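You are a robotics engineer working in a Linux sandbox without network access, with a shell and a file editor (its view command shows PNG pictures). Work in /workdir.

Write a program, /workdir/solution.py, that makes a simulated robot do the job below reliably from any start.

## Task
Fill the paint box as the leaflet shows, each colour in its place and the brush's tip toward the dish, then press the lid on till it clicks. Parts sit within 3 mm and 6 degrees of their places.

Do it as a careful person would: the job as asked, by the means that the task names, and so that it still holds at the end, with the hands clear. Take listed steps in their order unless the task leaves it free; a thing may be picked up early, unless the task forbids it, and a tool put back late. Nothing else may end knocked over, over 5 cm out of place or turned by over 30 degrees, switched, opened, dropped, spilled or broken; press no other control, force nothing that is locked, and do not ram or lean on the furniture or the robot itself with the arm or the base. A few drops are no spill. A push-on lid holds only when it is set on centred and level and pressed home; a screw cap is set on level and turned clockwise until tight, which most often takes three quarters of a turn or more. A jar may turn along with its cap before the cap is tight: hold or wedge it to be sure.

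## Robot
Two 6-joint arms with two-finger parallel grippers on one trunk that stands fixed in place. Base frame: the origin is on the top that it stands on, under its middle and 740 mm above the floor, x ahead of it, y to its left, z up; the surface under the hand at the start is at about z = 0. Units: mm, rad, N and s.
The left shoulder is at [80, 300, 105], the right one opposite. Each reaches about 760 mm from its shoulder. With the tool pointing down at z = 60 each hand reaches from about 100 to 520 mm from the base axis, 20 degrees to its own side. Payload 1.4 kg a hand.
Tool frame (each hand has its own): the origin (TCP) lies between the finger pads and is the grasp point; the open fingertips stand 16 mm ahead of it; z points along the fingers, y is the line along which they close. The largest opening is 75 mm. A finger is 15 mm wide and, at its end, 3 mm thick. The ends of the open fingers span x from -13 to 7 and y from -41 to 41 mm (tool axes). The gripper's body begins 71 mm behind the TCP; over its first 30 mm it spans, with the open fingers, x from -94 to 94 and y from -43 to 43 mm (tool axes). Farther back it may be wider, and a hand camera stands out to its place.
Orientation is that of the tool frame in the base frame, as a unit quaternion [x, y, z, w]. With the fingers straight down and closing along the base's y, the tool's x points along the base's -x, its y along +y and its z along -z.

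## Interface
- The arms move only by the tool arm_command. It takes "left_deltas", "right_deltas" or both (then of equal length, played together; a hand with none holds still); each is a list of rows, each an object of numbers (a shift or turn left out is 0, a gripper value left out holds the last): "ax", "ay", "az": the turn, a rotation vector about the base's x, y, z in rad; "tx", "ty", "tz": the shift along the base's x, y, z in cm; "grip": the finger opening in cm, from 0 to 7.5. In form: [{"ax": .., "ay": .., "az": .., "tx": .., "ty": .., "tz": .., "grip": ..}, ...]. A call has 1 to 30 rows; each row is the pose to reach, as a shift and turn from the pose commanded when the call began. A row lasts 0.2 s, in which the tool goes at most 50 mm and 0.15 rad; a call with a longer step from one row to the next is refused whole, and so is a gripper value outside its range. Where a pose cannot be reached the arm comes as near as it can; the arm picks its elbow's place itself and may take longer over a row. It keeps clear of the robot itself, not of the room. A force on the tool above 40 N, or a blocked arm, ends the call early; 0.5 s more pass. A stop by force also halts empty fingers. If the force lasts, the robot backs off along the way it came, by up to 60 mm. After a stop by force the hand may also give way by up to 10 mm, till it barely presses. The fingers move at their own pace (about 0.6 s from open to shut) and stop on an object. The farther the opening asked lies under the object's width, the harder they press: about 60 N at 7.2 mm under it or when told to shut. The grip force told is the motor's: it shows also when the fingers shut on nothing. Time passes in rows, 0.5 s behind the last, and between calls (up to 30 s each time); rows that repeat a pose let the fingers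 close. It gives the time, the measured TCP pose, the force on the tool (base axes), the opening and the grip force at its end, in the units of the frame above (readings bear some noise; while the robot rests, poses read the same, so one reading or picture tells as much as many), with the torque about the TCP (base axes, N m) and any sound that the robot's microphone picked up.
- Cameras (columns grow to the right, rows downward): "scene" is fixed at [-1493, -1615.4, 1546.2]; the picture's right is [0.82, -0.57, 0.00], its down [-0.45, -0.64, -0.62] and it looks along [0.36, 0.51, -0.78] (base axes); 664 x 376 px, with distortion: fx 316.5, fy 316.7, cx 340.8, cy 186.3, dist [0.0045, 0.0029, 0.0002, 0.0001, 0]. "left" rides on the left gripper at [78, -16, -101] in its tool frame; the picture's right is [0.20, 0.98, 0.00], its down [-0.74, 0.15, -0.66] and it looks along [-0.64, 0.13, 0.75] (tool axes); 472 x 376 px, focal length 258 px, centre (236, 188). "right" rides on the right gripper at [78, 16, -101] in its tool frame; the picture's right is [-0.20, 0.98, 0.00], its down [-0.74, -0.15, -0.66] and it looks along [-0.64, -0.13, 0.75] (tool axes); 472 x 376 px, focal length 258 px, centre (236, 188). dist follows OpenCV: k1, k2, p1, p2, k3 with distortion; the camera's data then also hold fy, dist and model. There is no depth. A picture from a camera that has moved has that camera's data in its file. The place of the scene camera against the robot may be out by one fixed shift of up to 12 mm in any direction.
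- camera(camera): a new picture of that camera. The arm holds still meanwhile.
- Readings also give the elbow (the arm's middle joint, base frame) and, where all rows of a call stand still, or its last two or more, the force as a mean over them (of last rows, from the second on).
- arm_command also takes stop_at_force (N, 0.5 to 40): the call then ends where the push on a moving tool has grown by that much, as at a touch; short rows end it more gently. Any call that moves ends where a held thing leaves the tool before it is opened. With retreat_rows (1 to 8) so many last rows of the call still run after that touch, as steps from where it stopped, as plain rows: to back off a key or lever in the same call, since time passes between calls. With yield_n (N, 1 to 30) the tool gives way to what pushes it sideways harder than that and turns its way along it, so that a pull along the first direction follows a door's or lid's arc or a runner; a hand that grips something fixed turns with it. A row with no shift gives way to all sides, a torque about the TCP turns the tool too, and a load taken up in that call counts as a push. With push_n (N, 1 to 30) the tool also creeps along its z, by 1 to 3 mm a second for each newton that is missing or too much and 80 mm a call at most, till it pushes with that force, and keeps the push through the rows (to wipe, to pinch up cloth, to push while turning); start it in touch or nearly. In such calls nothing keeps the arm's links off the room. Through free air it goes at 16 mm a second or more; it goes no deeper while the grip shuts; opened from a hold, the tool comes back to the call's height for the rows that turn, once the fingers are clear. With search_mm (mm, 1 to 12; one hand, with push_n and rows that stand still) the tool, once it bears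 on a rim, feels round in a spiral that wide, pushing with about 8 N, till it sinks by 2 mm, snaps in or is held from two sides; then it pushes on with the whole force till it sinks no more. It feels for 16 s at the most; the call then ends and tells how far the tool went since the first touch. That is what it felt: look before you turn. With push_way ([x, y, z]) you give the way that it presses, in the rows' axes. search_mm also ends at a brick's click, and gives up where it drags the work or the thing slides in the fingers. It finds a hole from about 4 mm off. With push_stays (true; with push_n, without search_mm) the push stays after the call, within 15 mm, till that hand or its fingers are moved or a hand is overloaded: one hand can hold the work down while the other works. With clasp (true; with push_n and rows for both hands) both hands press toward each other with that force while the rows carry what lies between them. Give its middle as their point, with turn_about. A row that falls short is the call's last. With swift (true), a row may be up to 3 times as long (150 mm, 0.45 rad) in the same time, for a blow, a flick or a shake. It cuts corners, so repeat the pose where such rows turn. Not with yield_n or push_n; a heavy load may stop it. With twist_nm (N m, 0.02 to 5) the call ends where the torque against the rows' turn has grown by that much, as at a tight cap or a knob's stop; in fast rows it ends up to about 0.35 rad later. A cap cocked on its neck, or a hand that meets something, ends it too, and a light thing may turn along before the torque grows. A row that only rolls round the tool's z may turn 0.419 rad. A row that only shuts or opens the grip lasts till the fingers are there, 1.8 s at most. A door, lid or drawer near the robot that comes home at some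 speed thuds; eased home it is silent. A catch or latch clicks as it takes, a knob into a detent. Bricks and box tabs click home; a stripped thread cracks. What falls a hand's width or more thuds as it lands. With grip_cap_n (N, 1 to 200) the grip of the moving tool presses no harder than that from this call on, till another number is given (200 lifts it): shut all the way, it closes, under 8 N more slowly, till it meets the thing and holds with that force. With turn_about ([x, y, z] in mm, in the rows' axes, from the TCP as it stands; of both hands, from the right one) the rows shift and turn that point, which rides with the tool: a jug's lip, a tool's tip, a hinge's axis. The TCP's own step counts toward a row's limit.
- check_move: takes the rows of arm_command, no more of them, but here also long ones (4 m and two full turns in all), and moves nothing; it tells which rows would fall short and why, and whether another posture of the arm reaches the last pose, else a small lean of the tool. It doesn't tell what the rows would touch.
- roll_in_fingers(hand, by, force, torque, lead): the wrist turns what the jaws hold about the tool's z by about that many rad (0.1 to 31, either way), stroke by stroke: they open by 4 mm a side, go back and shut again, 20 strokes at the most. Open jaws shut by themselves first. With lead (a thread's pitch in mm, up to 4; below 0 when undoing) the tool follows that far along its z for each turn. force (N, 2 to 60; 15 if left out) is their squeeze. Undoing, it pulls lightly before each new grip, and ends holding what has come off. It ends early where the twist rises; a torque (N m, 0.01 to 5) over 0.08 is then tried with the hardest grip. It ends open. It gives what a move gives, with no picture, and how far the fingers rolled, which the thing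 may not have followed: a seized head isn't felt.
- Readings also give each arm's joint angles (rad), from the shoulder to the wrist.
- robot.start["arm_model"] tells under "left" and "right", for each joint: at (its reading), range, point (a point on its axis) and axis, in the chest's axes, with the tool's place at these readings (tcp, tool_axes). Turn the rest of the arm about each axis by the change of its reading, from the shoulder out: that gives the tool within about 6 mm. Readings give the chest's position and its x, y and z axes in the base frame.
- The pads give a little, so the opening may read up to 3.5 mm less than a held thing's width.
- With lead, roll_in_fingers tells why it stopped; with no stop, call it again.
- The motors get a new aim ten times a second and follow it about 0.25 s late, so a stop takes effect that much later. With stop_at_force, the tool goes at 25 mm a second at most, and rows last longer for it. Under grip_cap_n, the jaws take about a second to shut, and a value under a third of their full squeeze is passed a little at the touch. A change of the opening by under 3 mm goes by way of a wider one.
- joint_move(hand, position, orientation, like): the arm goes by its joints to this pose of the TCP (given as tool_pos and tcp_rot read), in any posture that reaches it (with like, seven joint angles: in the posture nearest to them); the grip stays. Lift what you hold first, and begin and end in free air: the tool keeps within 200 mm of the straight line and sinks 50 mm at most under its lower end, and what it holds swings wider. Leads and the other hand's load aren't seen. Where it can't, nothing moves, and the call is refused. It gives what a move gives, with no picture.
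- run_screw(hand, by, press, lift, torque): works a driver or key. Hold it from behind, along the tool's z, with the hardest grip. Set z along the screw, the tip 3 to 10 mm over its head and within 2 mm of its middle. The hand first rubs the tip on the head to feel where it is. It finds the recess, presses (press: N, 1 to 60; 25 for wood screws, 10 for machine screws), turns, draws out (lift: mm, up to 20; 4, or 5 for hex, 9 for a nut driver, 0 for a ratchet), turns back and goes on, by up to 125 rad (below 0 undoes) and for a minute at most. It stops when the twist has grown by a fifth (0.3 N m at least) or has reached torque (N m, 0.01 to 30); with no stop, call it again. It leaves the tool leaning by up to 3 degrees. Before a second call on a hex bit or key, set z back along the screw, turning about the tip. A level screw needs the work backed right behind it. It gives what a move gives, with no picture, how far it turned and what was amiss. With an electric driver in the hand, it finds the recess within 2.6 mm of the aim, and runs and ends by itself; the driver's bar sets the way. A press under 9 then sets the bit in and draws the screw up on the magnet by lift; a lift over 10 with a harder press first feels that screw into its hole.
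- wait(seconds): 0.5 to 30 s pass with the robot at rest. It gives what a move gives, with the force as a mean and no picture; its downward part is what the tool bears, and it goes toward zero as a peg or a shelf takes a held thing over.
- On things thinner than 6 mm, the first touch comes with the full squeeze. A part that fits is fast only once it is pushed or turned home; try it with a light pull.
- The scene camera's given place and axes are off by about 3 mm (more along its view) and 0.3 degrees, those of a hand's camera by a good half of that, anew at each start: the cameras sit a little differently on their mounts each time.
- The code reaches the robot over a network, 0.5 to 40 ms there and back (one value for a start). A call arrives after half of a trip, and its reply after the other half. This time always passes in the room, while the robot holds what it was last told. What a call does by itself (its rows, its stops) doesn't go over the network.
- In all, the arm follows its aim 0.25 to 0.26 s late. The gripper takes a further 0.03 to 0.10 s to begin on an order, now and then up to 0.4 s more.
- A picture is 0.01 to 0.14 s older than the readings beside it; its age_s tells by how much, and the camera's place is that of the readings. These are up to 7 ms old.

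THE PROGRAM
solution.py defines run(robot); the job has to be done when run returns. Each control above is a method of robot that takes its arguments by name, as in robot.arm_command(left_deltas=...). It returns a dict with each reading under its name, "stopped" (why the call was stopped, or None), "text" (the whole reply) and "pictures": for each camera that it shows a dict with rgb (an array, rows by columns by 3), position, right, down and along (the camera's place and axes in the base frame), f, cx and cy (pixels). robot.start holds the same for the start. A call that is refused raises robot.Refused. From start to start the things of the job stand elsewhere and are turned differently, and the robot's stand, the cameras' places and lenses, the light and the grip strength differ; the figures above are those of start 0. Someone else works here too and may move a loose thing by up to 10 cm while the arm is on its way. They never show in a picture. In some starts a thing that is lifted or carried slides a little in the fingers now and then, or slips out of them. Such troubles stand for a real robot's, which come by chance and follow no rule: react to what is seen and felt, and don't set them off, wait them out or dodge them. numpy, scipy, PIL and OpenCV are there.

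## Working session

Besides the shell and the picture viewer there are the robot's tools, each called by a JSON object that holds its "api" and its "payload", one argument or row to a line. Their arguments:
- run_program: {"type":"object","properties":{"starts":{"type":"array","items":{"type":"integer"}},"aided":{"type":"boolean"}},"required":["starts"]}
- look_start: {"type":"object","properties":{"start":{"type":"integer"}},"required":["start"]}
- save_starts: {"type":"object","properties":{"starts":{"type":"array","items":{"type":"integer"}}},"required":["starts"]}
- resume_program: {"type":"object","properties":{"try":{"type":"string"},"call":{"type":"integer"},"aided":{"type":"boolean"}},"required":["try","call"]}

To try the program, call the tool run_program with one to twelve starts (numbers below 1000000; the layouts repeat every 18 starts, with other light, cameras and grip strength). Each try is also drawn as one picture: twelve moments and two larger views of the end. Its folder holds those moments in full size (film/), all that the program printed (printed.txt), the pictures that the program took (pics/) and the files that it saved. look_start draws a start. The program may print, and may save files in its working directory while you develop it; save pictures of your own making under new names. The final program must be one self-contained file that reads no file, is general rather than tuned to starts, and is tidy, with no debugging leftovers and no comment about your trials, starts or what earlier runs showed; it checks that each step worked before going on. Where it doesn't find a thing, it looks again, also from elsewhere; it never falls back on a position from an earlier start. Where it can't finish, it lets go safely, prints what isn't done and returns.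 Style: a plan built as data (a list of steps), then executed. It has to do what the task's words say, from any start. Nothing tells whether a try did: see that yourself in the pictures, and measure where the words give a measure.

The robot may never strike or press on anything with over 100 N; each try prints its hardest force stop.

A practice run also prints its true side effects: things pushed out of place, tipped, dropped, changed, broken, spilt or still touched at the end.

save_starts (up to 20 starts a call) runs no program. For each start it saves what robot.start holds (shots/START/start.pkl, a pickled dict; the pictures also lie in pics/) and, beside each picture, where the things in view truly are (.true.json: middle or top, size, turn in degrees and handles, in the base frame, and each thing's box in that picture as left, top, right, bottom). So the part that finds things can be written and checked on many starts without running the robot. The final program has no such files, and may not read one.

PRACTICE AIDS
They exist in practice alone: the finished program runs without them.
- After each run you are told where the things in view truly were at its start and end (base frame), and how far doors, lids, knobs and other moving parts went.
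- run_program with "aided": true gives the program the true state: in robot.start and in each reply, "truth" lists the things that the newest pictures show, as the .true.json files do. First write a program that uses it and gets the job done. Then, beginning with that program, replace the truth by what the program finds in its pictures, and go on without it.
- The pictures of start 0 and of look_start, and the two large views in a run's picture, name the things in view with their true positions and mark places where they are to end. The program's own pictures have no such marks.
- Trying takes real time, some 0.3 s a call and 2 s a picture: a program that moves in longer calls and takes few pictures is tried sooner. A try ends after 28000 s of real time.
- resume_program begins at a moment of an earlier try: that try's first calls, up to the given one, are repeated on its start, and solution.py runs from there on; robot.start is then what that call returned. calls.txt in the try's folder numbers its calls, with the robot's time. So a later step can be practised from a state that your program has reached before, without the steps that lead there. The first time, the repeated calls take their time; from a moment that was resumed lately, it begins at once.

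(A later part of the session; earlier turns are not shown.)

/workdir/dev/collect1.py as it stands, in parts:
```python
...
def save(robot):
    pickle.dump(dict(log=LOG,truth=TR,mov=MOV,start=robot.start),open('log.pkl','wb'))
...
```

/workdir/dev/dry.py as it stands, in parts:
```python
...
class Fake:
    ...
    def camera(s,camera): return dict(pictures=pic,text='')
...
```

{"api": "run_program", "payload": {
  "starts": [1044,1045,1046,1047,1048,1049,1050,1051,1052,1053,1054,1055]
}}

```text
start 1044: the program ran to its end; ended at 1104 s after 868 calls; force stops 0; side effects: none; picture: runs/045_start1044/film.png
truly, at the start (base frame, mm): paint box middle [194.0, 157.0, 5.0], turned 171.0 degrees; pan rail middle [373.0, 118.0, 4.0], turned -79.0 degrees; teal paint pan middle [375.0, 545.0, 6.0], turned -7.0 degrees; brown paint pan middle [404.0, -136.0, 6.0], turned -139.0 degrees; black paint pan middle [565.0, 306.0, 6.0], turned -53.0 degrees; mixing dish middle [433.0, -52.0, 6.0], turned -105.0 degrees; paint brush middle [423.0, 347.0, 13.0], turned -84.0 degrees; paint box lid middle [455.0, 120.0, 10.0], turned -87.0 degrees; grey paint pan middle [326.0, 340.0, 10.0], turned -83.0 degrees; brush rest middle [421.0, 369.0, 6.0], turned -84.0 degrees; paint pan tray middle [299.0, 390.0, 6.0], turned -90.0 degrees; paint pan tray middle [200.0, -96.0, 6.0], turned -90.0 degrees; paint box leaflet middle [607.0, 33.0, 133.0], turned -91.0 degrees
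truly, at the end (base frame, mm): paint box middle [167.0, 139.0, 5.0], turned 180.0 degrees; paint box lid middle [167.0, 139.0, 15.0], turned 0.0 degrees; paint pan tray middle [299.0, 390.0, 6.0], turned -90.0 degrees; paint pan tray middle [200.0, -96.0, 6.0], turned -90.0 degrees
Trying again, as the yellow pan is not where it was.
The paint box is filled and its lid has clicked shut.

start 1045: the program ran to its end; ended at 874 s after 736 calls; force stops 0; side effects: none; picture: runs/045_start1045/film.png
truly, at the start (base frame, mm): paint box middle [262.0, 144.0, 5.0], turned -83.0 degrees; pan rail middle [372.0, 140.0, 4.0], turned -89.0 degrees; red paint pan middle [324.0, 376.0, 10.0], turned 173.0 degrees; blue paint pan middle [411.0, 316.0, 6.0], turned 104.0 degrees; teal paint pan middle [383.0, 273.0, 6.0], turned -64.0 degrees; brown paint pan middle [432.0, 133.0, 6.0], turned -34.0 degrees; black paint pan middle [463.0, 510.0, 6.0], turned 86.0 degrees; paint brush middle [472.0, 362.0, 13.0], turned -89.0 degrees; paint box lid middle [497.0, 99.0, 10.0], turned -87.0 degrees; brush rest middle [472.0, 384.0, 6.0], turned -89.0 degrees; paint pan tray middle [277.0, 378.0, 6.0], turned -90.0 degrees; paint pan tray middle [299.0, -100.0, 6.0], turned -90.0 degrees; paint box leaflet middle [643.0, 145.0, 133.0], turned -90.0 degrees
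truly, at the end (base frame, mm): paint box lid middle [261.0, 153.0, 17.0], turned -84.0 degrees; paint pan tray middle [277.0, 378.0, 6.0], turned -90.0 degrees; paint pan tray middle [299.0, -100.0, 6.0], turned -90.0 degrees
Trying again, as the left arm was stopped on its way.
The lid has slipped out of the fingers.
The paint box is filled and its lid has clicked shut.

start 1046: the program ran to its end; ended at 1057 s after 876 calls; force stops 0; side effects: none; picture: runs/045_start1046/film.png
truly, at the start (base frame, mm): paint box middle [234.0, 186.0, 5.0], turned 6.0 degrees; pan rail middle [500.0, 357.0, 4.0], turned -89.0 degrees; mixing dish middle [380.0, 107.0, 6.0], turned -72.0 degrees; paint brush middle [421.0, 332.0, 13.0], turned -90.0 degrees; paint box lid middle [468.0, 88.0, 10.0], turned 80.0 degrees; brush rest middle [421.0, 354.0, 6.0], turned -90.0 degrees; grey paint pan middle [326.0, 340.0, 10.0], turned -83.0 degrees; paint pan tray middle [299.0, 390.0, 6.0], turned -90.0 degrees; paint pan tray middle [299.0, -100.0, 6.0], turned -90.0 degrees; paint box leaflet middle [634.0, 92.0, 133.0], turned -91.0 degrees
truly, at the end (base frame, mm): paint box lid middle [225.0, 184.0, 15.0], turned -173.0 degrees; paint pan tray middle [299.0, 390.0, 6.0], turned -90.0 degrees; grey paint pan middle [326.0, 340.0, 10.0], turned -83.0 degrees; brush rest middle [421.0, 354.0, 6.0], turned -90.0 degrees; paint pan tray middle [299.0, -100.0, 6.0], turned -90.0 degrees
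The paint box is filled and its lid has clicked shut.

start 1047: the program ran to its end; ended at 1082 s after 871 calls; force stops 0; side effects: none; picture: runs/045_start1047/film.png
truly, at the start (base frame, mm): paint box middle [241.0, 189.0, 5.0], turned 85.0 degrees; pan rail middle [334.0, 154.0, 4.0], turned -91.0 degrees; yellow paint pan middle [456.0, 289.0, 6.0], turned -26.0 degrees; red paint pan middle [394.0, 481.0, 6.0], turned -48.0 degrees; paint brush middle [393.0, 352.0, 13.0], turned -94.0 degrees; paint box lid middle [415.0, 107.0, 10.0], turned -87.0 degrees; brush rest middle [394.0, 374.0, 6.0], turned -94.0 degrees; paint box leaflet middle [593.0, 195.0, 133.0], turned -90.0 degrees; paint pan tray middle [249.0, 440.0, 6.0], turned -90.0 degrees; paint pan tray middle [249.0, -50.0, 6.0], turned -90.0 degrees
truly, at the end (base frame, mm): paint box middle [235.0, 192.0, 5.0], turned 86.0 degrees; paint box lid middle [235.0, 192.0, 15.0], turned -94.0 degrees; grey paint pan middle [276.0, 390.0, 10.0], turned -83.0 degrees; paint pan tray middle [249.0, 440.0, 6.0], turned -90.0 degrees; brush rest middle [394.0, 374.0, 6.0], turned -94.0 degrees; paint pan tray middle [249.0, -50.0, 6.0], turned -90.0 degrees; paint box leaflet middle [593.0, 195.0, 133.0], turned -90.0 degrees
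Trying again, as the purple pan has slid in the fingers.
Trying again, as the dish is not where it was.
The paint box is filled and its lid has clicked shut.

start 1048: the program ran to its end; ended at 1156 s after 931 calls; force stops 0; side effects: none; picture: runs/045_start1048/film.png
truly, at the start (base frame, mm): paint box middle [254.0, 74.0, 5.0], turned -90.0 degrees; pan rail middle [313.0, 132.0, 4.0], turned -90.0 degrees; yellow paint pan middle [413.0, 466.0, 6.0], turned 125.0 degrees; pink paint pan middle [465.0, 88.0, 6.0], turned 15.0 degrees; teal paint pan middle [385.0, 196.0, 6.0], turned 33.0 degrees; black paint pan middle [362.0, 343.0, 6.0], turned -80.0 degrees; paint brush middle [440.0, 263.0, 13.0], turned -102.0 degrees; paint box lid middle [396.0, 44.0, 10.0], turned 85.0 degrees; brush rest middle [444.0, 284.0, 6.0], turned -102.0 degrees; paint pan tray middle [249.0, 340.0, 6.0], turned -90.0 degrees; paint pan tray middle [262.0, -166.0, 6.0], turned -81.0 degrees; paint box leaflet middle [593.0, 92.0, 133.0], turned -89.0 degrees
truly, at the end (base frame, mm): paint box lid middle [253.0, 79.0, 15.0], turned 91.0 degrees; paint pan tray middle [249.0, 340.0, 6.0], turned -90.0 degrees; paint pan tray middle [262.0, -166.0, 6.0], turned -81.0 degrees
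Trying again, as the yellow pan is not where it was.
The paint box is filled and its lid has clicked shut.

start 1049: the program ran to its end; ended at 946 s after 764 calls; force stops 0; side effects: none; picture: runs/045_start1049/film.png
truly, at the start (base frame, mm): paint box middle [294.0, 145.0, 5.0], turned -90.0 degrees; pan rail middle [381.0, 187.0, 4.0], turned -91.0 degrees; yellow paint pan middle [385.0, 511.0, 6.0], turned 148.0 degrees; purple paint pan middle [502.0, -104.0, 6.0], turned -95.0 degrees; black paint pan middle [427.0, 297.0, 6.0], turned 170.0 degrees; paint brush middle [432.0, 400.0, 13.0], turned -75.0 degrees; paint box lid middle [466.0, 135.0, 10.0], turned -83.0 degrees; grey paint pan middle [326.0, 340.0, 10.0], turned -83.0 degrees; brush rest middle [426.0, 421.0, 6.0], turned -75.0 degrees; paint pan tray middle [299.0, 390.0, 6.0], turned -90.0 degrees; paint pan tray middle [299.0, -100.0, 6.0], turned -90.0 degrees; paint box leaflet middle [650.0, 256.0, 133.0], turned -91.0 degrees
truly, at the end (base frame, mm): paint box middle [290.0, 148.0, 5.0], turned -89.0 degrees; paint box lid middle [290.0, 148.0, 15.0], turned -89.0 degrees; paint pan tray middle [299.0, 390.0, 6.0], turned -90.0 degrees; grey paint pan middle [326.0, 340.0, 10.0], turned -83.0 degrees; brush rest middle [425.0, 421.0, 6.0], turned -75.0 degrees; paint pan tray middle [299.0, -100.0, 6.0], turned -90.0 degrees
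The paint box is filled and its lid has clicked shut.

start 1050: the program ran to its end; ended at 1554 s after 1271 calls; force stops 0; side effects: none; picture: runs/045_start1050/film.png
truly, at the start (base frame, mm): paint box middle [294.0, 145.0, 5.0], turned -90.0 degrees; pan rail middle [371.0, 151.0, 4.0], turned -94.0 degrees; red paint pan middle [349.0, 290.0, 6.0], turned 91.0 degrees; black paint pan middle [322.0, 404.0, 10.0], turned -20.0 degrees; mixing dish middle [462.0, -62.0, 6.0], turned -5.0 degrees; paint brush middle [487.0, 368.0, 13.0], turned -105.0 degrees; paint box lid middle [456.0, 103.0, 10.0], turned -88.0 degrees; grey paint pan middle [326.0, 340.0, 10.0], turned -83.0 degrees; brush rest middle [493.0, 390.0, 6.0], turned -105.0 degrees; paint pan tray middle [299.0, 390.0, 6.0], turned -90.0 degrees; paint pan tray middle [299.0, -100.0, 6.0], turned -90.0 degrees; paint box leaflet middle [637.0, 27.0, 133.0], turned -85.0 degrees
truly, at the end (base frame, mm): paint box middle [296.0, 152.0, 5.0], turned -88.0 degrees; paint box lid middle [296.0, 152.0, 15.0], turned -88.0 degrees; paint pan tray middle [299.0, 390.0, 6.0], turned -90.0 degrees; grey paint pan middle [326.0, 340.0, 10.0], turned -83.0 degrees; brush rest middle [493.0, 390.0, 6.0], turned -105.0 degrees; paint pan tray middle [299.0, -100.0, 6.0], turned -90.0 degrees
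Trying again, as the blue pan does not lie flat in its place.
Trying again, as the blue pan is not where it was.
Trying again, as the blue pan is not where it was.
Trying again, as the blue pan is not where it was.
Trying again, as the blue pan is not where it was.
Trying again, as the blue pan is not between the fingers.
Trying again, as the blue pan is not between the fingers.
Trying again, as the blue pan does not lie flat in its place.
Trying again, as the blue pan is not where it was.
Trying again, as the green pan does not lie flat in its place.
Trying again, as the brush is not between the fingers.
The paint box is filled and its lid has clicked shut.

start 1051: the program ran to its end; ended at 1134 s after 919 calls; force stops 0; side effects: none; picture: runs/045_start1051/film.png
truly, at the start (base frame, mm): paint box middle [192.0, 187.0, 5.0], turned -177.0 degrees; pan rail middle [396.0, 153.0, 4.0], turned -94.0 degrees; yellow paint pan middle [345.0, 235.0, 6.0], turned 179.0 degrees; blue paint pan middle [325.0, 418.0, 6.0], turned -2.0 degrees; teal paint pan middle [589.0, 383.0, 6.0], turned -135.0 degrees; green paint pan middle [462.0, -100.0, 6.0], turned -53.0 degrees; mixing dish middle [425.0, -195.0, 6.0], turned -177.0 degrees; paint brush middle [422.0, 407.0, 13.0], turned -89.0 degrees; paint box lid middle [461.0, 119.0, 10.0], turned -91.0 degrees; brush rest middle [421.0, 429.0, 6.0], turned -89.0 degrees; paint pan tray middle [244.0, 413.0, 6.0], turned -82.0 degrees; paint pan tray middle [299.0, -100.0, 6.0], turned -90.0 degrees; paint box leaflet middle [622.0, 111.0, 133.0], turned -85.0 degrees
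truly, at the end (base frame, mm): paint box middle [182.0, 180.0, 5.0], turned -170.0 degrees; paint box lid middle [182.0, 180.0, 15.0], turned 10.0 degrees; paint pan tray middle [244.0, 413.0, 6.0], turned -82.0 degrees; paint pan tray middle [299.0, -100.0, 6.0], turned -90.0 degrees
Trying again, as the rail is not where it was.
The paint box is filled and its lid has clicked shut.

start 1052: the program ran to its end; ended at 1083 s after 868 calls; force stops 0; side effects: none; picture: runs/045_start1052/film.png
truly, at the start (base frame, mm): paint box middle [320.0, 125.0, 5.0], turned -88.0 degrees; pan rail middle [218.0, 102.0, 4.0], turned 87.0 degrees; black paint pan middle [462.0, 321.0, 6.0], turned -175.0 degrees; paint brush middle [404.0, 380.0, 13.0], turned -88.0 degrees; paint box lid middle [462.0, 148.0, 10.0], turned 91.0 degrees; brush rest middle [403.0, 402.0, 6.0], turned -88.0 degrees; paint pan tray middle [259.0, 398.0, 6.0], turned -100.0 degrees; paint pan tray middle [259.0, -133.0, 6.0], turned -82.0 degrees; paint box leaflet middle [645.0, 136.0, 133.0], turned -92.0 degrees
truly, at the end (base frame, mm): paint box middle [319.0, 126.0, 5.0], turned -89.0 degrees; paint box lid middle [319.0, 126.0, 15.0], turned 91.0 degrees; paint pan tray middle [259.0, 398.0, 6.0], turned -100.0 degrees; brush rest middle [402.0, 402.0, 6.0], turned -89.0 degrees; paint pan tray middle [259.0, -133.0, 6.0], turned -82.0 degrees
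The paint box is filled and its lid has clicked shut.

start 1053: the program ran to its end; ended at 1163 s after 956 calls; force stops 0; side effects: none; picture: runs/045_start1053/film.png
truly, at the start (base frame, mm): paint box middle [204.0, 119.0, 5.0], turned -35.0 degrees; pan rail middle [386.0, 180.0, 4.0], turned -86.0 degrees; blue paint pan middle [479.0, 468.0, 6.0], turned 8.0 degrees; brown paint pan middle [481.0, -152.0, 6.0], turned 32.0 degrees; paint brush middle [416.0, 373.0, 13.0], turned -104.0 degrees; paint box lid middle [467.0, 148.0, 10.0], turned -93.0 degrees; grey paint pan middle [326.0, 340.0, 10.0], turned -83.0 degrees; brush rest middle [422.0, 394.0, 6.0], turned -104.0 degrees; paint pan tray middle [299.0, 390.0, 6.0], turned -90.0 degrees; paint pan tray middle [341.0, -118.0, 6.0], turned -86.0 degrees; paint box leaflet middle [634.0, 176.0, 133.0], turned -91.0 degrees
truly, at the end (base frame, mm): paint box lid middle [195.0, 127.0, 15.0], turned -35.0 degrees; paint pan tray middle [299.0, 390.0, 6.0], turned -90.0 degrees; paint pan tray middle [341.0, -118.0, 6.0], turned -86.0 degrees
Trying again, as the left arm was stopped on its way.
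The rail has slipped out of the fingers.
Trying again, as the left arm was stopped on its way.
The blue pan has slipped out of the fingers.
Trying again, as the left arm was stopped on its way.
The lid has slipped out of the fingers.
The paint box is filled and its lid has clicked shut.

start 1054: the program ran to its end; ended at 997 s after 842 calls; force stops 0; side effects: none; picture: runs/045_start1054/film.png
truly, at the start (base frame, mm): paint box middle [199.0, 104.0, 5.0], turned -89.0 degrees; pan rail middle [273.0, 97.0, 4.0], turned -90.0 degrees; paint brush middle [306.0, 304.0, 13.0], turned -95.0 degrees; paint box lid middle [384.0, 96.0, 10.0], turned -96.0 degrees; brush rest middle [308.0, 326.0, 6.0], turned -95.0 degrees; paint pan tray middle [199.0, 340.0, 6.0], turned -90.0 degrees; paint box leaflet middle [543.0, 95.0, 133.0], turned -90.0 degrees; paint pan tray middle [199.0, -150.0, 6.0], turned -90.0 degrees
truly, at the end (base frame, mm): paint box lid middle [197.0, 108.0, 15.0], turned -89.0 degrees; paint pan tray middle [199.0, 340.0, 6.0], turned -90.0 degrees; brush rest middle [307.0, 326.0, 6.0], turned -95.0 degrees; paint pan tray middle [199.0, -150.0, 6.0], turned -90.0 degrees
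Trying again, as the teal pan has slid in the fingers.
Trying again, as the left arm was stopped on its way.
The lid has slipped out of the fingers.
The paint box is filled and its lid has clicked shut.

start 1055: the program ran to its end; ended at 1113 s after 910 calls; force stops 0; side effects: none; picture: runs/045_start1055/film.png
truly, at the start (base frame, mm): paint box middle [200.0, 37.0, 5.0], turned 161.0 degrees; pan rail middle [373.0, 119.0, 4.0], turned -93.0 degrees; yellow paint pan middle [493.0, 257.0, 6.0], turned 128.0 degrees; orange paint pan middle [429.0, -171.0, 6.0], turned -101.0 degrees; red paint pan middle [386.0, 377.0, 6.0], turned 99.0 degrees; pink paint pan middle [485.0, -141.0, 6.0], turned -76.0 degrees; black paint pan middle [505.0, 184.0, 6.0], turned 95.0 degrees; paint brush middle [447.0, 316.0, 13.0], turned -83.0 degrees; paint box lid middle [443.0, 98.0, 10.0], turned -88.0 degrees; brush rest middle [444.0, 338.0, 6.0], turned -83.0 degrees; paint pan tray middle [299.0, -150.0, 6.0], turned -90.0 degrees; paint pan tray middle [222.0, 371.0, 6.0], turned -64.0 degrees; paint box leaflet middle [650.0, 112.0, 133.0], turned -91.0 degrees
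truly, at the end (base frame, mm): paint box lid middle [196.0, 41.0, 15.0], turned -19.0 degrees; paint pan tray middle [222.0, 371.0, 6.0], turned -64.0 degrees; brush rest middle [444.0, 338.0, 6.0], turned -83.0 degrees; paint pan tray middle [299.0, -150.0, 6.0], turned -90.0 degrees
Trying again, as the purple pan does not lie flat in its place.
The paint box is filled and its lid has clicked shut.
```

```bash
cd /workdir; ls runs/045_start1045 runs/045_start1045/film; cat runs/045_start1045/printed.txt; tail -90 runs/045_start1045/calls.txt | cut -c1-220; ls runs/045_start1045/pics | tail -30
```

```text
runs/045_start1045:
calls.txt
film
film.png
pics
printed.txt
solution.py

runs/045_start1045/film:
00_0s.png
01_32s.png
02_76s.png
03_117s.png
04_171s.png
05_213s.png
06_295s.png
07_368s.png
08_512s.png
09_632s.png
10_823s.png
11_874s.png
Trying again, as the left arm was stopped on its way.
The lid has slipped out of the fingers.
The paint box is filled and its lid has clicked shut.
647 763.8 s arm_command
648 764.9 s arm_command
649 765.1 s check_move
650 765.1 s check_move
651 768.2 s arm_command
652 768.2 s camera
653 769.9 s check_move
654 770.1 s check_move
655 770.5 s check_move
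656 770.6 s check_move
657 770.6 s check_move
658 770.7 s check_move
659 773.6 s arm_command
660 773.6 s camera
661 775.5 s arm_command
662 775.5 s camera
663 777.1 s arm_command
664 778.4 s arm_command
665 779.7 s arm_command
666 781.1 s arm_command
667 782.4 s arm_command
668 783.7 s arm_command
669 785.1 s arm_command
670 786.4 s arm_command
671 787.7 s arm_command
672 789.0 s arm_command
673 790.4 s arm_command
674 791.7 s arm_command
675 793.0 s arm_command
676 794.3 s arm_command
677 795.7 s arm_command
678 797.0 s arm_command
679 797.0 s camera
680 798.4 s arm_command
681 801.3 s arm_command
682 801.5 s check_move
683 803.8 s arm_command
684 803.8 s camera
685 805.8 s arm_command
686 805.8 s camera
687 808.7 s arm_command
688 810.6 s arm_command
689 812.0 s arm_command
690 813.3 s arm_command
691 814.6 s arm_command
692 815.9 s arm_command
693 817.2 s arm_command
694 818.6 s arm_command
695 819.9 s arm_command
696 821.2 s arm_command
697 822.5 s arm_command
698 823.9 s arm_command
699 825.2 s arm_command
700 826.5 s arm_command
701 827.9 s arm_command
702 829.2 s arm_command
703 830.5 s arm_command
704 831.8 s arm_command
705 833.2 s arm_command
706 833.2 s camera
707 834.5 s arm_command
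708 835.9 s arm_command
709 837.2 s arm_command
710 838.5 s arm_command
711 839.8 s arm_command
712 839.9 s camera
713 842.1 s arm_command
714 842.1 s camera
715 843.9 s arm_command
716 845.3 s arm_command
717 848.2 s arm_command
718 848.2 s camera
719 848.3 s check_move
720 848.4 s check_move
721 852.5 s arm_command
722 852.5 s camera
723 852.7 s check_move
724 852.7 s check_move
725 856.9 s arm_command
726 856.9 s camera
727 859.4 s arm_command
728 860.8 s arm_command
729 862.5 s arm_command
730 865.4 s arm_command
731 866.5 s arm_command
732 867.7 s arm_command
733 867.7 s check_move
734 872.5 s arm_command
735 872.5 s check_move
736 874.0 s arm_command
677_left.json
677_left.png
679_left.json
679_left.png
689_left.json
689_left.png
699_left.json
699_left.png
707_left.json
707_left.png
709_left.json
709_left.png
727_left.json
727_left.png
732_left.json
732_left.png
734_left.json
734_left.png
755_left.json
755_left.png
761_left.json
761_left.png
763_left.json
763_left.png
767_left.json
767_left.png
771_left.json
771_left.png
775_left.json
775_left.png
```

View /workdir/runs/045_start1045/film.png

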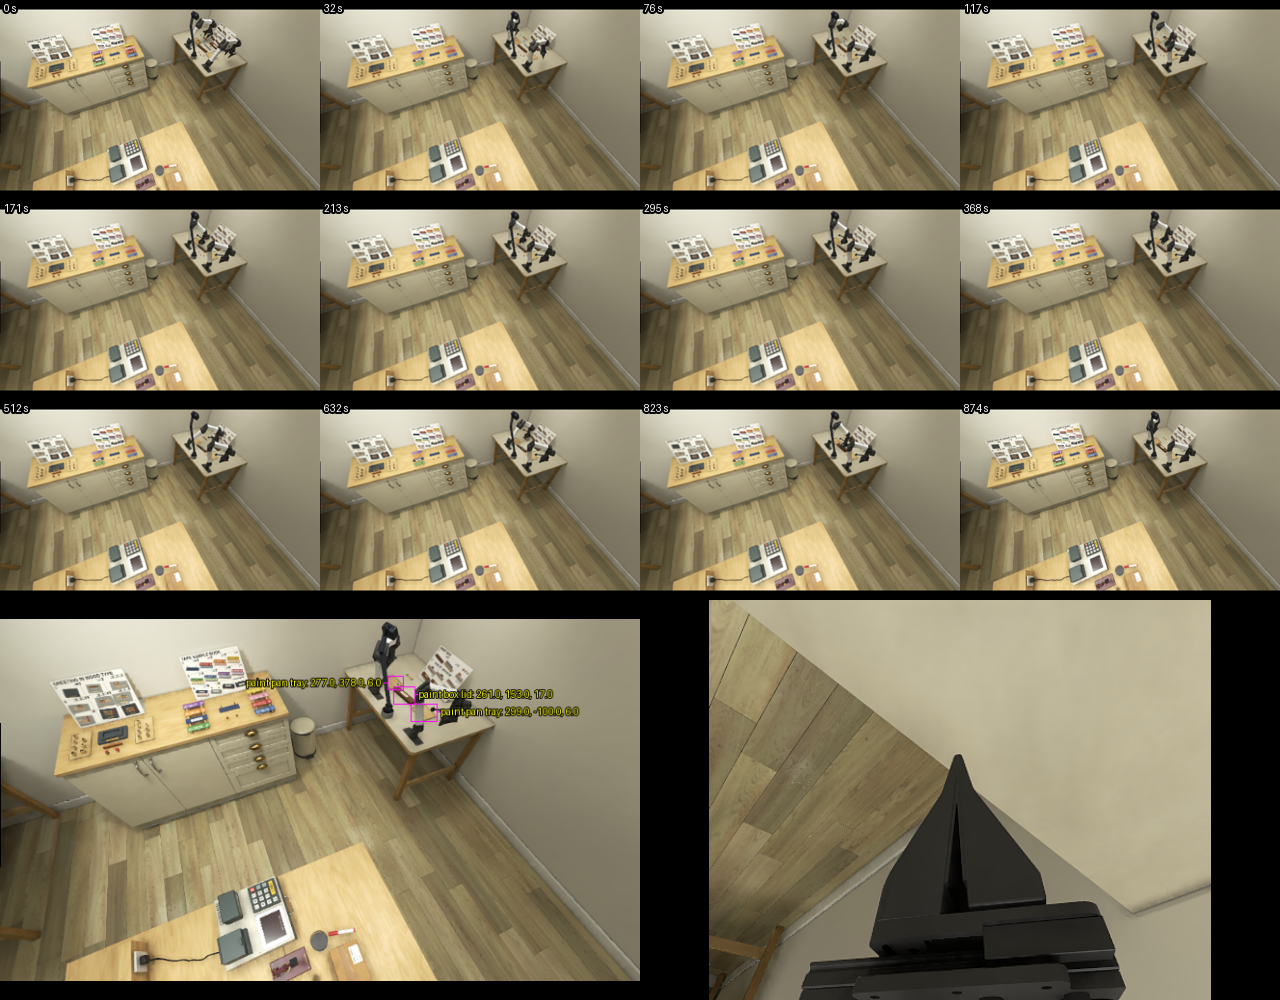

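```bash
cd /workdir && cat /tmp/m.py; cat dev/rec.py; cat dev/full.py; cat dev/build.py; grep -h -o -i "heard[^.]*\." -r runs/04*/notes.txt | sort | uniq -c | head; ls runs/044_start5 | head -20
```

```text
import sys,glob,cv2,numpy as np
sys.path.insert(0,'/workdir/dev')
from mont import montage
r=sys.argv[1];F=sorted(glob.glob(f'/workdir/runs/{r}/pics/*.png'),key=lambda f:int(f.split('/')[-1].split('_')[0]))
a,b,s=map(int,sys.argv[2:5]);F=F[a:b or None:s]
ims=[cv2.imread(f)[::-1,::-1][90:330,96:376].copy() for f in F]
cv2.imwrite('/tmp/a.png',montage(ims,6,[f.split('/')[-1][:-4] for f in F]))
# ---- dev recorder
import sys, pickle, time, traceback
LOG = []
TRUTH = {}
TRUE = {'leaflet':'paint box leaflet','lid':'paint box lid','box':'paint box','rail':'pan rail','brush':'paint brush','dish':'mixing dish',**{p:p+' paint pan' for p in PAINTS}}
np.set_printoptions(precision=2, suppress=True, linewidth=200)
NOTES = open('notes.txt', 'w')
def note(*a):
    print(len(LOG), *[np.round(x, 2) if isinstance(x, float) else x for x in a], file=NOTES, flush=True)
def tpose(n):
    t = TRUTH[TRUE[n]]; return flat(*t['centre'][:2], t['foot_top_z'][0], np.radians(t['yaw']))
def trel(n, m):
    if TRUE[n] not in TRUTH or TRUE[m] not in TRUTH: return None
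    T = inverse(tpose(m)) @ tpose(n); t = TRUTH[TRUE[n]]
    return np.r_[T[:3, 3], np.degrees(wrap(yaw_of(T), np.pi)), t['tilt'], t['foot_top_z'][1]].round(1)
class Rec:
    def __init__(s, r):
        s.r = r; s.start = r.start; s.Refused = r.Refused
    def __getattr__(s, name):
        def f(**kw):
            try: o = getattr(s.r, name)(**kw)
            except s.Refused as e: note('REFUSED', name, e); raise
            for t in o.get('truth') or []: TRUTH[t['name']] = t
            fr = sys._getframe(1); who = []
            while fr and fr.f_code.co_name != 'carry_out':
                if len(fr.f_code.co_name) > 2 and fr.f_code.co_name not in ('play', 'put_in', 'bring'): who.append(fr.f_code.co_name)
                fr = fr.f_back
            LOG.append(dict(name=name, kw=kw, o=o, who='<'.join(who[:3])))
            if name == 'arm_command':
                ex = [l for l in o['text'].split('\n') if not l.startswith(('left_', 'right_', 'chest', 'clock', 'left joints', 'right joints', 'stops so far', 'head'))]
                if ex or o['stopped']: note('REPLY', o['stopped'], ex)
            return o
        return f
def recorded(body):
    def run(robot):
        t0 = time.process_time()
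        try: body(Rec(robot))
        except Exception: traceback.print_exc(); note(traceback.format_exc())
        print('calls', len(LOG), 'pics', sum(l['name'] == 'camera' for l in LOG), 'cpu', round(time.process_time() - t0))
        pickle.dump(dict(log=LOG, start=robot.start), open('log.pkl', 'wb'))
    return run
def spy(w):
    seen = {}; cur = {}
    def wrapm(o, name, after=None, before=None):
        g = getattr(o, name)
        def f(*a, **k):
            if before: before(*a)
            r = None
            try: r = g(*a, **k); return r
            finally:
                if after: after(r, *a)
        setattr(o, name, f)
    def state(r, arm):
        e = [l for l in LOG if l['name'] == 'camera'][-1]
        e['state'] = dict(side=arm.side, gap=arm.gap, mount=arm.camera.T, cam=arm.camera.pose(), need=[cur['step'].part] if cur else [], load=arm.load and arm.load.name, seen=dict(seen), poses={t.name: t.pose() for t in w.world.others()})
    def rel():
        st = cur['step']; t = w.things[st.part]
        return six(min((offset(s, t.pose()) for s in st.seats(w.things)), key=lambda o: abs(o[5]))).round(1)
    def kit(): return ''.join({True: n[0].upper(), False: n[0], None: '-'}[seen.get(n)] for n in ('box', 'rail', cur['step'].part))
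    def looked(r, arm):
        state(r, arm)
        if cur.pop('down', 0): note('  down', kit(), rel(), 'F', arm.reply[arm.side + '_wrist_force'][2], trel(cur['step'].part, 'box'))
    wrapm(w.world, 'follow', lambda r, v, t: seen.__setitem__(t.name, None if r is None else False))
    wrapm(w, 'snap', state, lambda arm: seen.clear())
    wrapm(w.world, 'take_in', lambda r, v: (seen.update({t.name: True for t in r or []}), looked(r, v.hand)))
    wrapm(w, 'search', lambda r, t: note('search', t.name, t.known, t.pose()[:3, 3].round(), TRUTH.get(TRUE[t.name], {}).get('centre')), lambda t: note('searching', t.name))
    wrapm(w, 'seize', None, lambda t, c: note('pick', t.name, c.arm.side, 'direct' if len(c.stops) > 1 else 'RELAY', 'cost', round(c.cost, 1), 'grasp', round(c.grasp.cost, 1), c.grasp.width, c.opening, t.pose()[:3, 3].round()))
    wrapm(w, 'line_up', lambda r, arm, rim: (note('  aimed', kit(), rel()), cur.__setitem__('down', 1)))
    wrapm(w, 'inspect', lambda r, arm, st: note('  inspected', kit(), cur.pop('rel', None), trel(st.part, 'box')))
    wrapm(w, 'lift_of', lambda r, st: st is cur.get('step') and cur.__setitem__('rel', (round(float(r), 1), rel())))
    wrapm(w, 'set_aside', lambda r, arm, *a: note('aside', w.things[cur['step'].part].pose()[:3, 3].round()))
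    return cur
def six(v): return np.r_[v[:3], np.degrees(v[3:])]
_Worker = Worker
def Worker(robot):
    w = _Worker(robot); cur = spy(w); cur['step'] = PLAN[0]; survey = w.survey; recover = w.recover; inspect = w.inspect
    def s(): survey(); note('missing', [n for n in w.things if not w.things[n].known])
    def r():
        e = sys.exc_info()[1]
        if e: note('SETBACK', e)
        recover()
    def i(arm, st): cur['step'] = st; inspect(arm, st)
    w.survey = s; w.recover = r; w.inspect = i
    class Done(set):
        def add(s, st):
            set.add(s, st); n = next((x for x in PLAN if x not in s and x.seat), None)
            if n: cur['step'] = n
            if st.skill.__name__ == 'review':
                E = {x.part: trel(x.part, 'box') for x in s if x.seat}
                top = dict(rail=14, brush=15, dish=18)
                bad = {n: e for n, e in E.items() if e is not None and (abs(e[5] - top.get(n, 20)) > 1.1 or n in ORDER and abs(e[0] + 17.5 - SLOTS[ORDER.index(n)]) > 2.5)}
                note('REVIEWED', bad)
    w.done = Done()
    return w
import sys
run = recorded(run)
import glob,sys
def source():
    return '\n\n\n'.join(open(f).read().strip('\n') for f in sorted(glob.glob('/workdir/src/*.py')))+'\n'
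if __name__=='__main__':
    s=source()
    for f in sys.argv[1:]: s+='\n\n'+open(f).read()
    open('/workdir/solution.py','w').write(s);compile(s,'solution.py','exec');print(s.count('\n'),'lines')
    import symtable,builtins
    top=symtable.symtable(s,'s','exec');known={x.get_name() for x in top.get_symbols() if x.is_assigned() or x.is_imported()}|set(dir(builtins))
    def walk(t):
        for x in t.get_symbols():
            if x.is_global() and x.is_referenced() and x.get_name() not in known: print('UNDEFINED',x.get_name(),t.get_name())
        for c in t.get_children(): walk(c)
    walk(top)
calls.txt
film
film.png
log.pkl
notes.txt
pics
printed.txt
solution.py
```

```bash
cd /workdir && python3 - <<'E'
from PIL import Image
import glob
fs=sorted(glob.glob('runs/045_start1045/pics/*_left.png'))[-12:]
ims=[Image.open(f) for f in fs]
w,h=ims[0].size
M=Image.new('RGB',(w*4,h*3))
for i,im in enumerate(ims): M.paste(im,(i%4*w,i//4*h))
M.save('/tmp/a.png'); print(fs)
E
```

```text
['runs/045_start1045/pics/699_left.png', 'runs/045_start1045/pics/707_left.png', 'runs/045_start1045/pics/709_left.png', 'runs/045_start1045/pics/727_left.png', 'runs/045_start1045/pics/732_left.png', 'runs/045_start1045/pics/734_left.png', 'runs/045_start1045/pics/755_left.png', 'runs/045_start1045/pics/761_left.png', 'runs/045_start1045/pics/763_left.png', 'runs/045_start1045/pics/767_left.png', 'runs/045_start1045/pics/771_left.png', 'runs/045_start1045/pics/775_left.png']
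```

View /tmp/a.png

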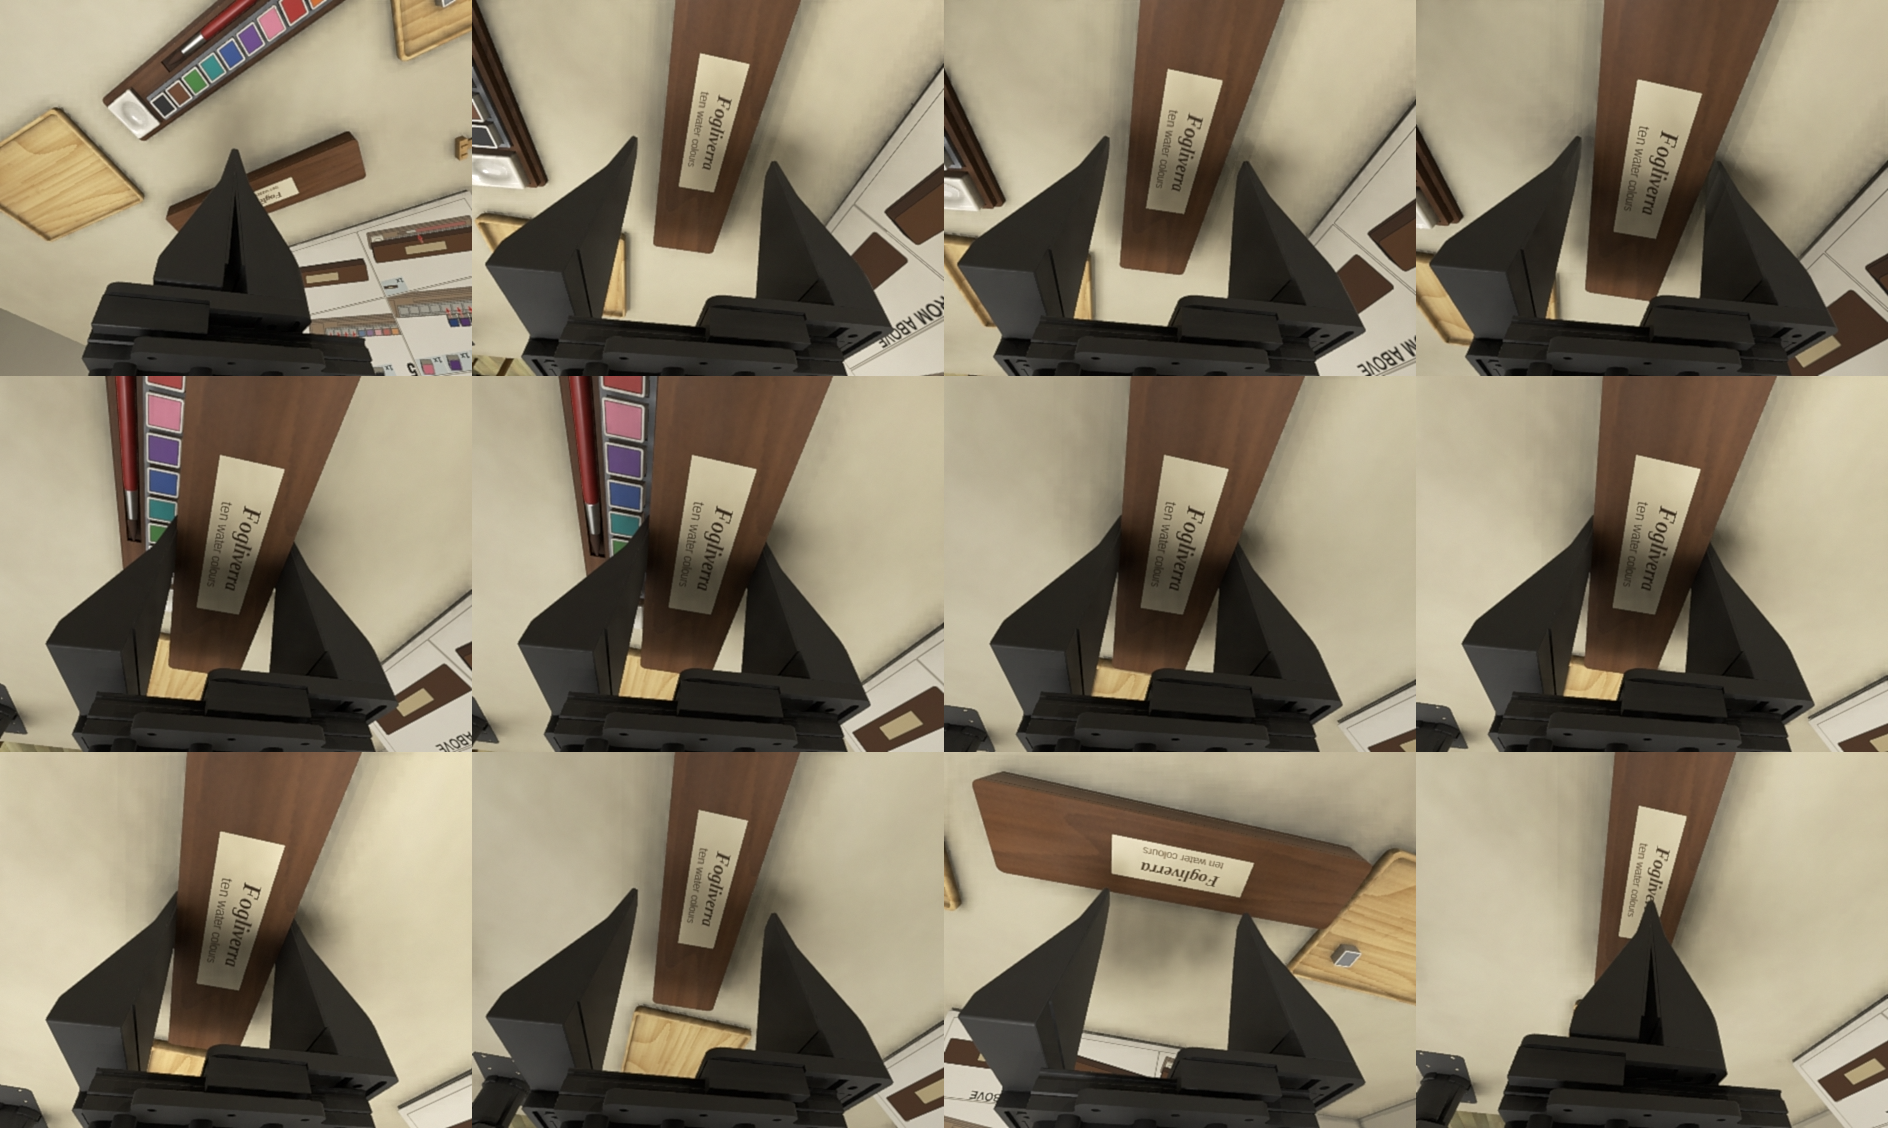

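```bash
cd /workdir && cat > solution.py <<'E'
def run(robot):
    print([l for l in robot.start["text"].split("\n") if not l.startswith(("right", "chest"))])
    for cam in ("left",):
        for t in robot.camera(camera=cam).get("truth") or []:
            if "tray" not in t["name"] and "leaflet" not in t["name"]:
                print({k: t[k] for k in ("name", "centre", "foot_top_z", "yaw", "tilt") if k in t})
E
```

```text
(no output)
```

{"api": "resume_program", "payload": {
  "try": "045_start1045",
  "call": 713,
  "aided": true
}}

```text
start 1045: the program ran to its end; ended at 842 s after 1 calls; force stops 0; side effects: paint lid is still touched; picture: runs/046_start1045/film.png
truly, at the start (base frame, mm): paint box middle [262.0, 144.0, 5.0], turned -83.0 degrees; pan rail middle [372.0, 140.0, 4.0], turned -89.0 degrees; red paint pan middle [324.0, 376.0, 10.0], turned 173.0 degrees; blue paint pan middle [411.0, 316.0, 6.0], turned 104.0 degrees; teal paint pan middle [383.0, 273.0, 6.0], turned -64.0 degrees; brown paint pan middle [432.0, 133.0, 6.0], turned -34.0 degrees; black paint pan middle [463.0, 510.0, 6.0], turned 86.0 degrees; paint brush middle [472.0, 362.0, 13.0], turned -89.0 degrees; paint box lid middle [497.0, 99.0, 10.0], turned -87.0 degrees; brush rest middle [472.0, 384.0, 6.0], turned -89.0 degrees; paint pan tray middle [277.0, 378.0, 6.0], turned -90.0 degrees; paint pan tray middle [299.0, -100.0, 6.0], turned -90.0 degrees; paint box leaflet middle [643.0, 145.0, 133.0], turned -90.0 degrees
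truly, at the end (base frame, mm): paint box lid middle [261.0, 153.0, 17.0], turned -84.0 degrees; paint pan tray middle [277.0, 378.0, 6.0], turned -90.0 degrees; paint pan tray middle [299.0, -100.0, 6.0], turned -90.0 degrees; paint box leaflet middle [643.0, 145.0, 133.0], turned -90.0 degrees
['clock: 842.1', 'left_tool_pos: [255.9, 152.0, 27.5]', 'left_tcp_rot: [0.641, 0.767, -0.017, -0.018]', 'left_wrist_force: [-0.9, 1.0, 5.7]', 'left_wrist_torque: [-0.13, 0.13, 0.02]', 'left_finger_gap: 55.7', 'left_finger_force: 32.5', 'left_joint angles: [0.733, 0.136, 0.0, 2.079, 0.962, 1.536, -0.658]', 'left_elbow: [100.9, 263.8, 368.2]', "left joints allow a turn about the tool's z of: [1.396, -2.967]"]
{'name': 'paint box', 'centre': [261.0, 153.0, 5.0], 'foot_top_z': [0.0, 11.0], 'yaw': -83.0, 'tilt': 0}
{'name': 'pan rail', 'centre': [267.0, 171.0, 10.0], 'foot_top_z': [6.0, 14.0], 'yaw': -83.0, 'tilt': 0}
{'name': 'paint box lid', 'centre': [261.0, 153.0, 17.0], 'foot_top_z': [6.0, 27.0], 'yaw': -84.0, 'tilt': 0}
```

{"api": "resume_program", "payload": {
  "try": "045_start1045",
  "call": 728,
  "aided": true
}}

```text
start 1045: the program ran to its end; ended at 861 s after 1 calls; force stops 0; side effects: paint lid is still touched; picture: runs/047_start1045/film.png
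truly, at the start (base frame, mm): paint box middle [262.0, 144.0, 5.0], turned -83.0 degrees; pan rail middle [372.0, 140.0, 4.0], turned -89.0 degrees; red paint pan middle [324.0, 376.0, 10.0], turned 173.0 degrees; blue paint pan middle [411.0, 316.0, 6.0], turned 104.0 degrees; teal paint pan middle [383.0, 273.0, 6.0], turned -64.0 degrees; brown paint pan middle [432.0, 133.0, 6.0], turned -34.0 degrees; black paint pan middle [463.0, 510.0, 6.0], turned 86.0 degrees; paint brush middle [472.0, 362.0, 13.0], turned -89.0 degrees; paint box lid middle [497.0, 99.0, 10.0], turned -87.0 degrees; brush rest middle [472.0, 384.0, 6.0], turned -89.0 degrees; paint pan tray middle [277.0, 378.0, 6.0], turned -90.0 degrees; paint pan tray middle [299.0, -100.0, 6.0], turned -90.0 degrees; paint box leaflet middle [643.0, 145.0, 133.0], turned -90.0 degrees
truly, at the end (base frame, mm): paint box lid middle [261.0, 153.0, 17.0], turned -84.0 degrees; paint pan tray middle [277.0, 378.0, 6.0], turned -90.0 degrees; paint pan tray middle [299.0, -100.0, 6.0], turned -90.0 degrees; paint box leaflet middle [643.0, 145.0, 133.0], turned -90.0 degrees
['clock: 860.8', 'left_tool_pos: [258.8, 154.8, 42.4]', 'left_tcp_rot: [0.637, 0.771, -0.007, -0.004]', 'left_wrist_force: [0.2, -1.1, 10.4]', 'left_mean force: [-0.61, -1.44, 8.8]', 'left_wrist_torque: [-0.05, 0.02, -0.04]', 'left_finger_gap: 0.1', 'left_finger_force: 40.5', 'left_joint angles: [0.73, 0.091, 0.0, 2.063, 0.993, 1.557, -0.651]', 'left_elbow: [94.1, 266.5, 368.8]', "left joints allow a turn about the tool's z of: [1.396, -2.967]"]
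{'name': 'paint box', 'centre': [261.0, 153.0, 5.0], 'foot_top_z': [0.0, 11.0], 'yaw': -83.0, 'tilt': 0}
{'name': 'paint box lid', 'centre': [261.0, 153.0, 17.0], 'foot_top_z': [6.0, 27.0], 'yaw': -84.0, 'tilt': 0}
```

```bash
cd /workdir && grep -h -i "heard" runs/*/notes.txt | grep -o -i "heard[^']*" | sed 's/[0-9.]\+/N/g' | sort | uniq -c | sort -rn | head -30; for f in $(grep -l -i -E "heard.*(snap|click)" runs/*/notes.txt | tail -40); do echo $f $(grep -i -E "heard" $f | sed "s/REPLY.*heard/heard/" | cut -c1-90 | tr '\n' '|'); done
```

```text
     53 heard: snap
runs/024_start38/notes.txt 1112 heard: snap']|
runs/024_start50/notes.txt 1129 heard: snap']|
runs/024_start6/notes.txt 1013 heard: snap']|
runs/025_start36/notes.txt 1007 heard: snap']|
runs/025_start37/notes.txt 1003 heard: snap']|
runs/025_start43/notes.txt 1086 heard: snap']|
runs/025_start48/notes.txt 1303 heard: snap']|
runs/025_start49/notes.txt 968 heard: snap']|
runs/025_start51/notes.txt 1162 heard: snap']|
runs/025_start52/notes.txt 909 heard: snap']|
runs/026_start40/notes.txt 906 heard: snap']|
runs/026_start41/notes.txt 902 heard: snap']|
runs/026_start44/notes.txt 842 heard: snap']|
runs/026_start45/notes.txt 1092 heard: snap']|
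runs/026_start46/notes.txt 792 heard: snap']|
runs/026_start47/notes.txt 1017 heard: snap']|
runs/026_start53/notes.txt 908 heard: snap']|
runs/026_start69/notes.txt 949 heard: snap']|
runs/028_start54/notes.txt 831 heard: snap']|
runs/028_start55/notes.txt 748 heard: snap']|
runs/028_start56/notes.txt 893 heard: snap']|
runs/028_start57/notes.txt 906 heard: snap']|
runs/028_start60/notes.txt 922 heard: snap']|
runs/028_start63/notes.txt 885 heard: snap']|
runs/028_start68/notes.txt 1042 heard: snap']|
runs/028_start70/notes.txt 827 heard: snap']|
runs/029_start58/notes.txt 836 heard: snap']|
runs/029_start59/notes.txt 796 heard: snap']|
runs/029_start61/notes.txt 917 heard: snap']|
runs/029_start62/notes.txt 820 heard: snap']|
runs/029_start63/notes.txt 708 heard: snap']|
runs/029_start64/notes.txt 813 heard: snap']|
runs/029_start67/notes.txt 867 heard: snap']|
runs/029_start81/notes.txt 828 heard: snap']|
runs/035_start100/notes.txt 791 heard: snap']|
runs/035_start180/notes.txt 941 heard: snap']|
runs/035_start78/notes.txt 849 heard: snap']|
runs/035_start82/notes.txt 809 heard: snap']|
runs/035_start86/notes.txt 1152 heard: snap']|
runs/035_start92/notes.txt 915 heard: snap']|
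```

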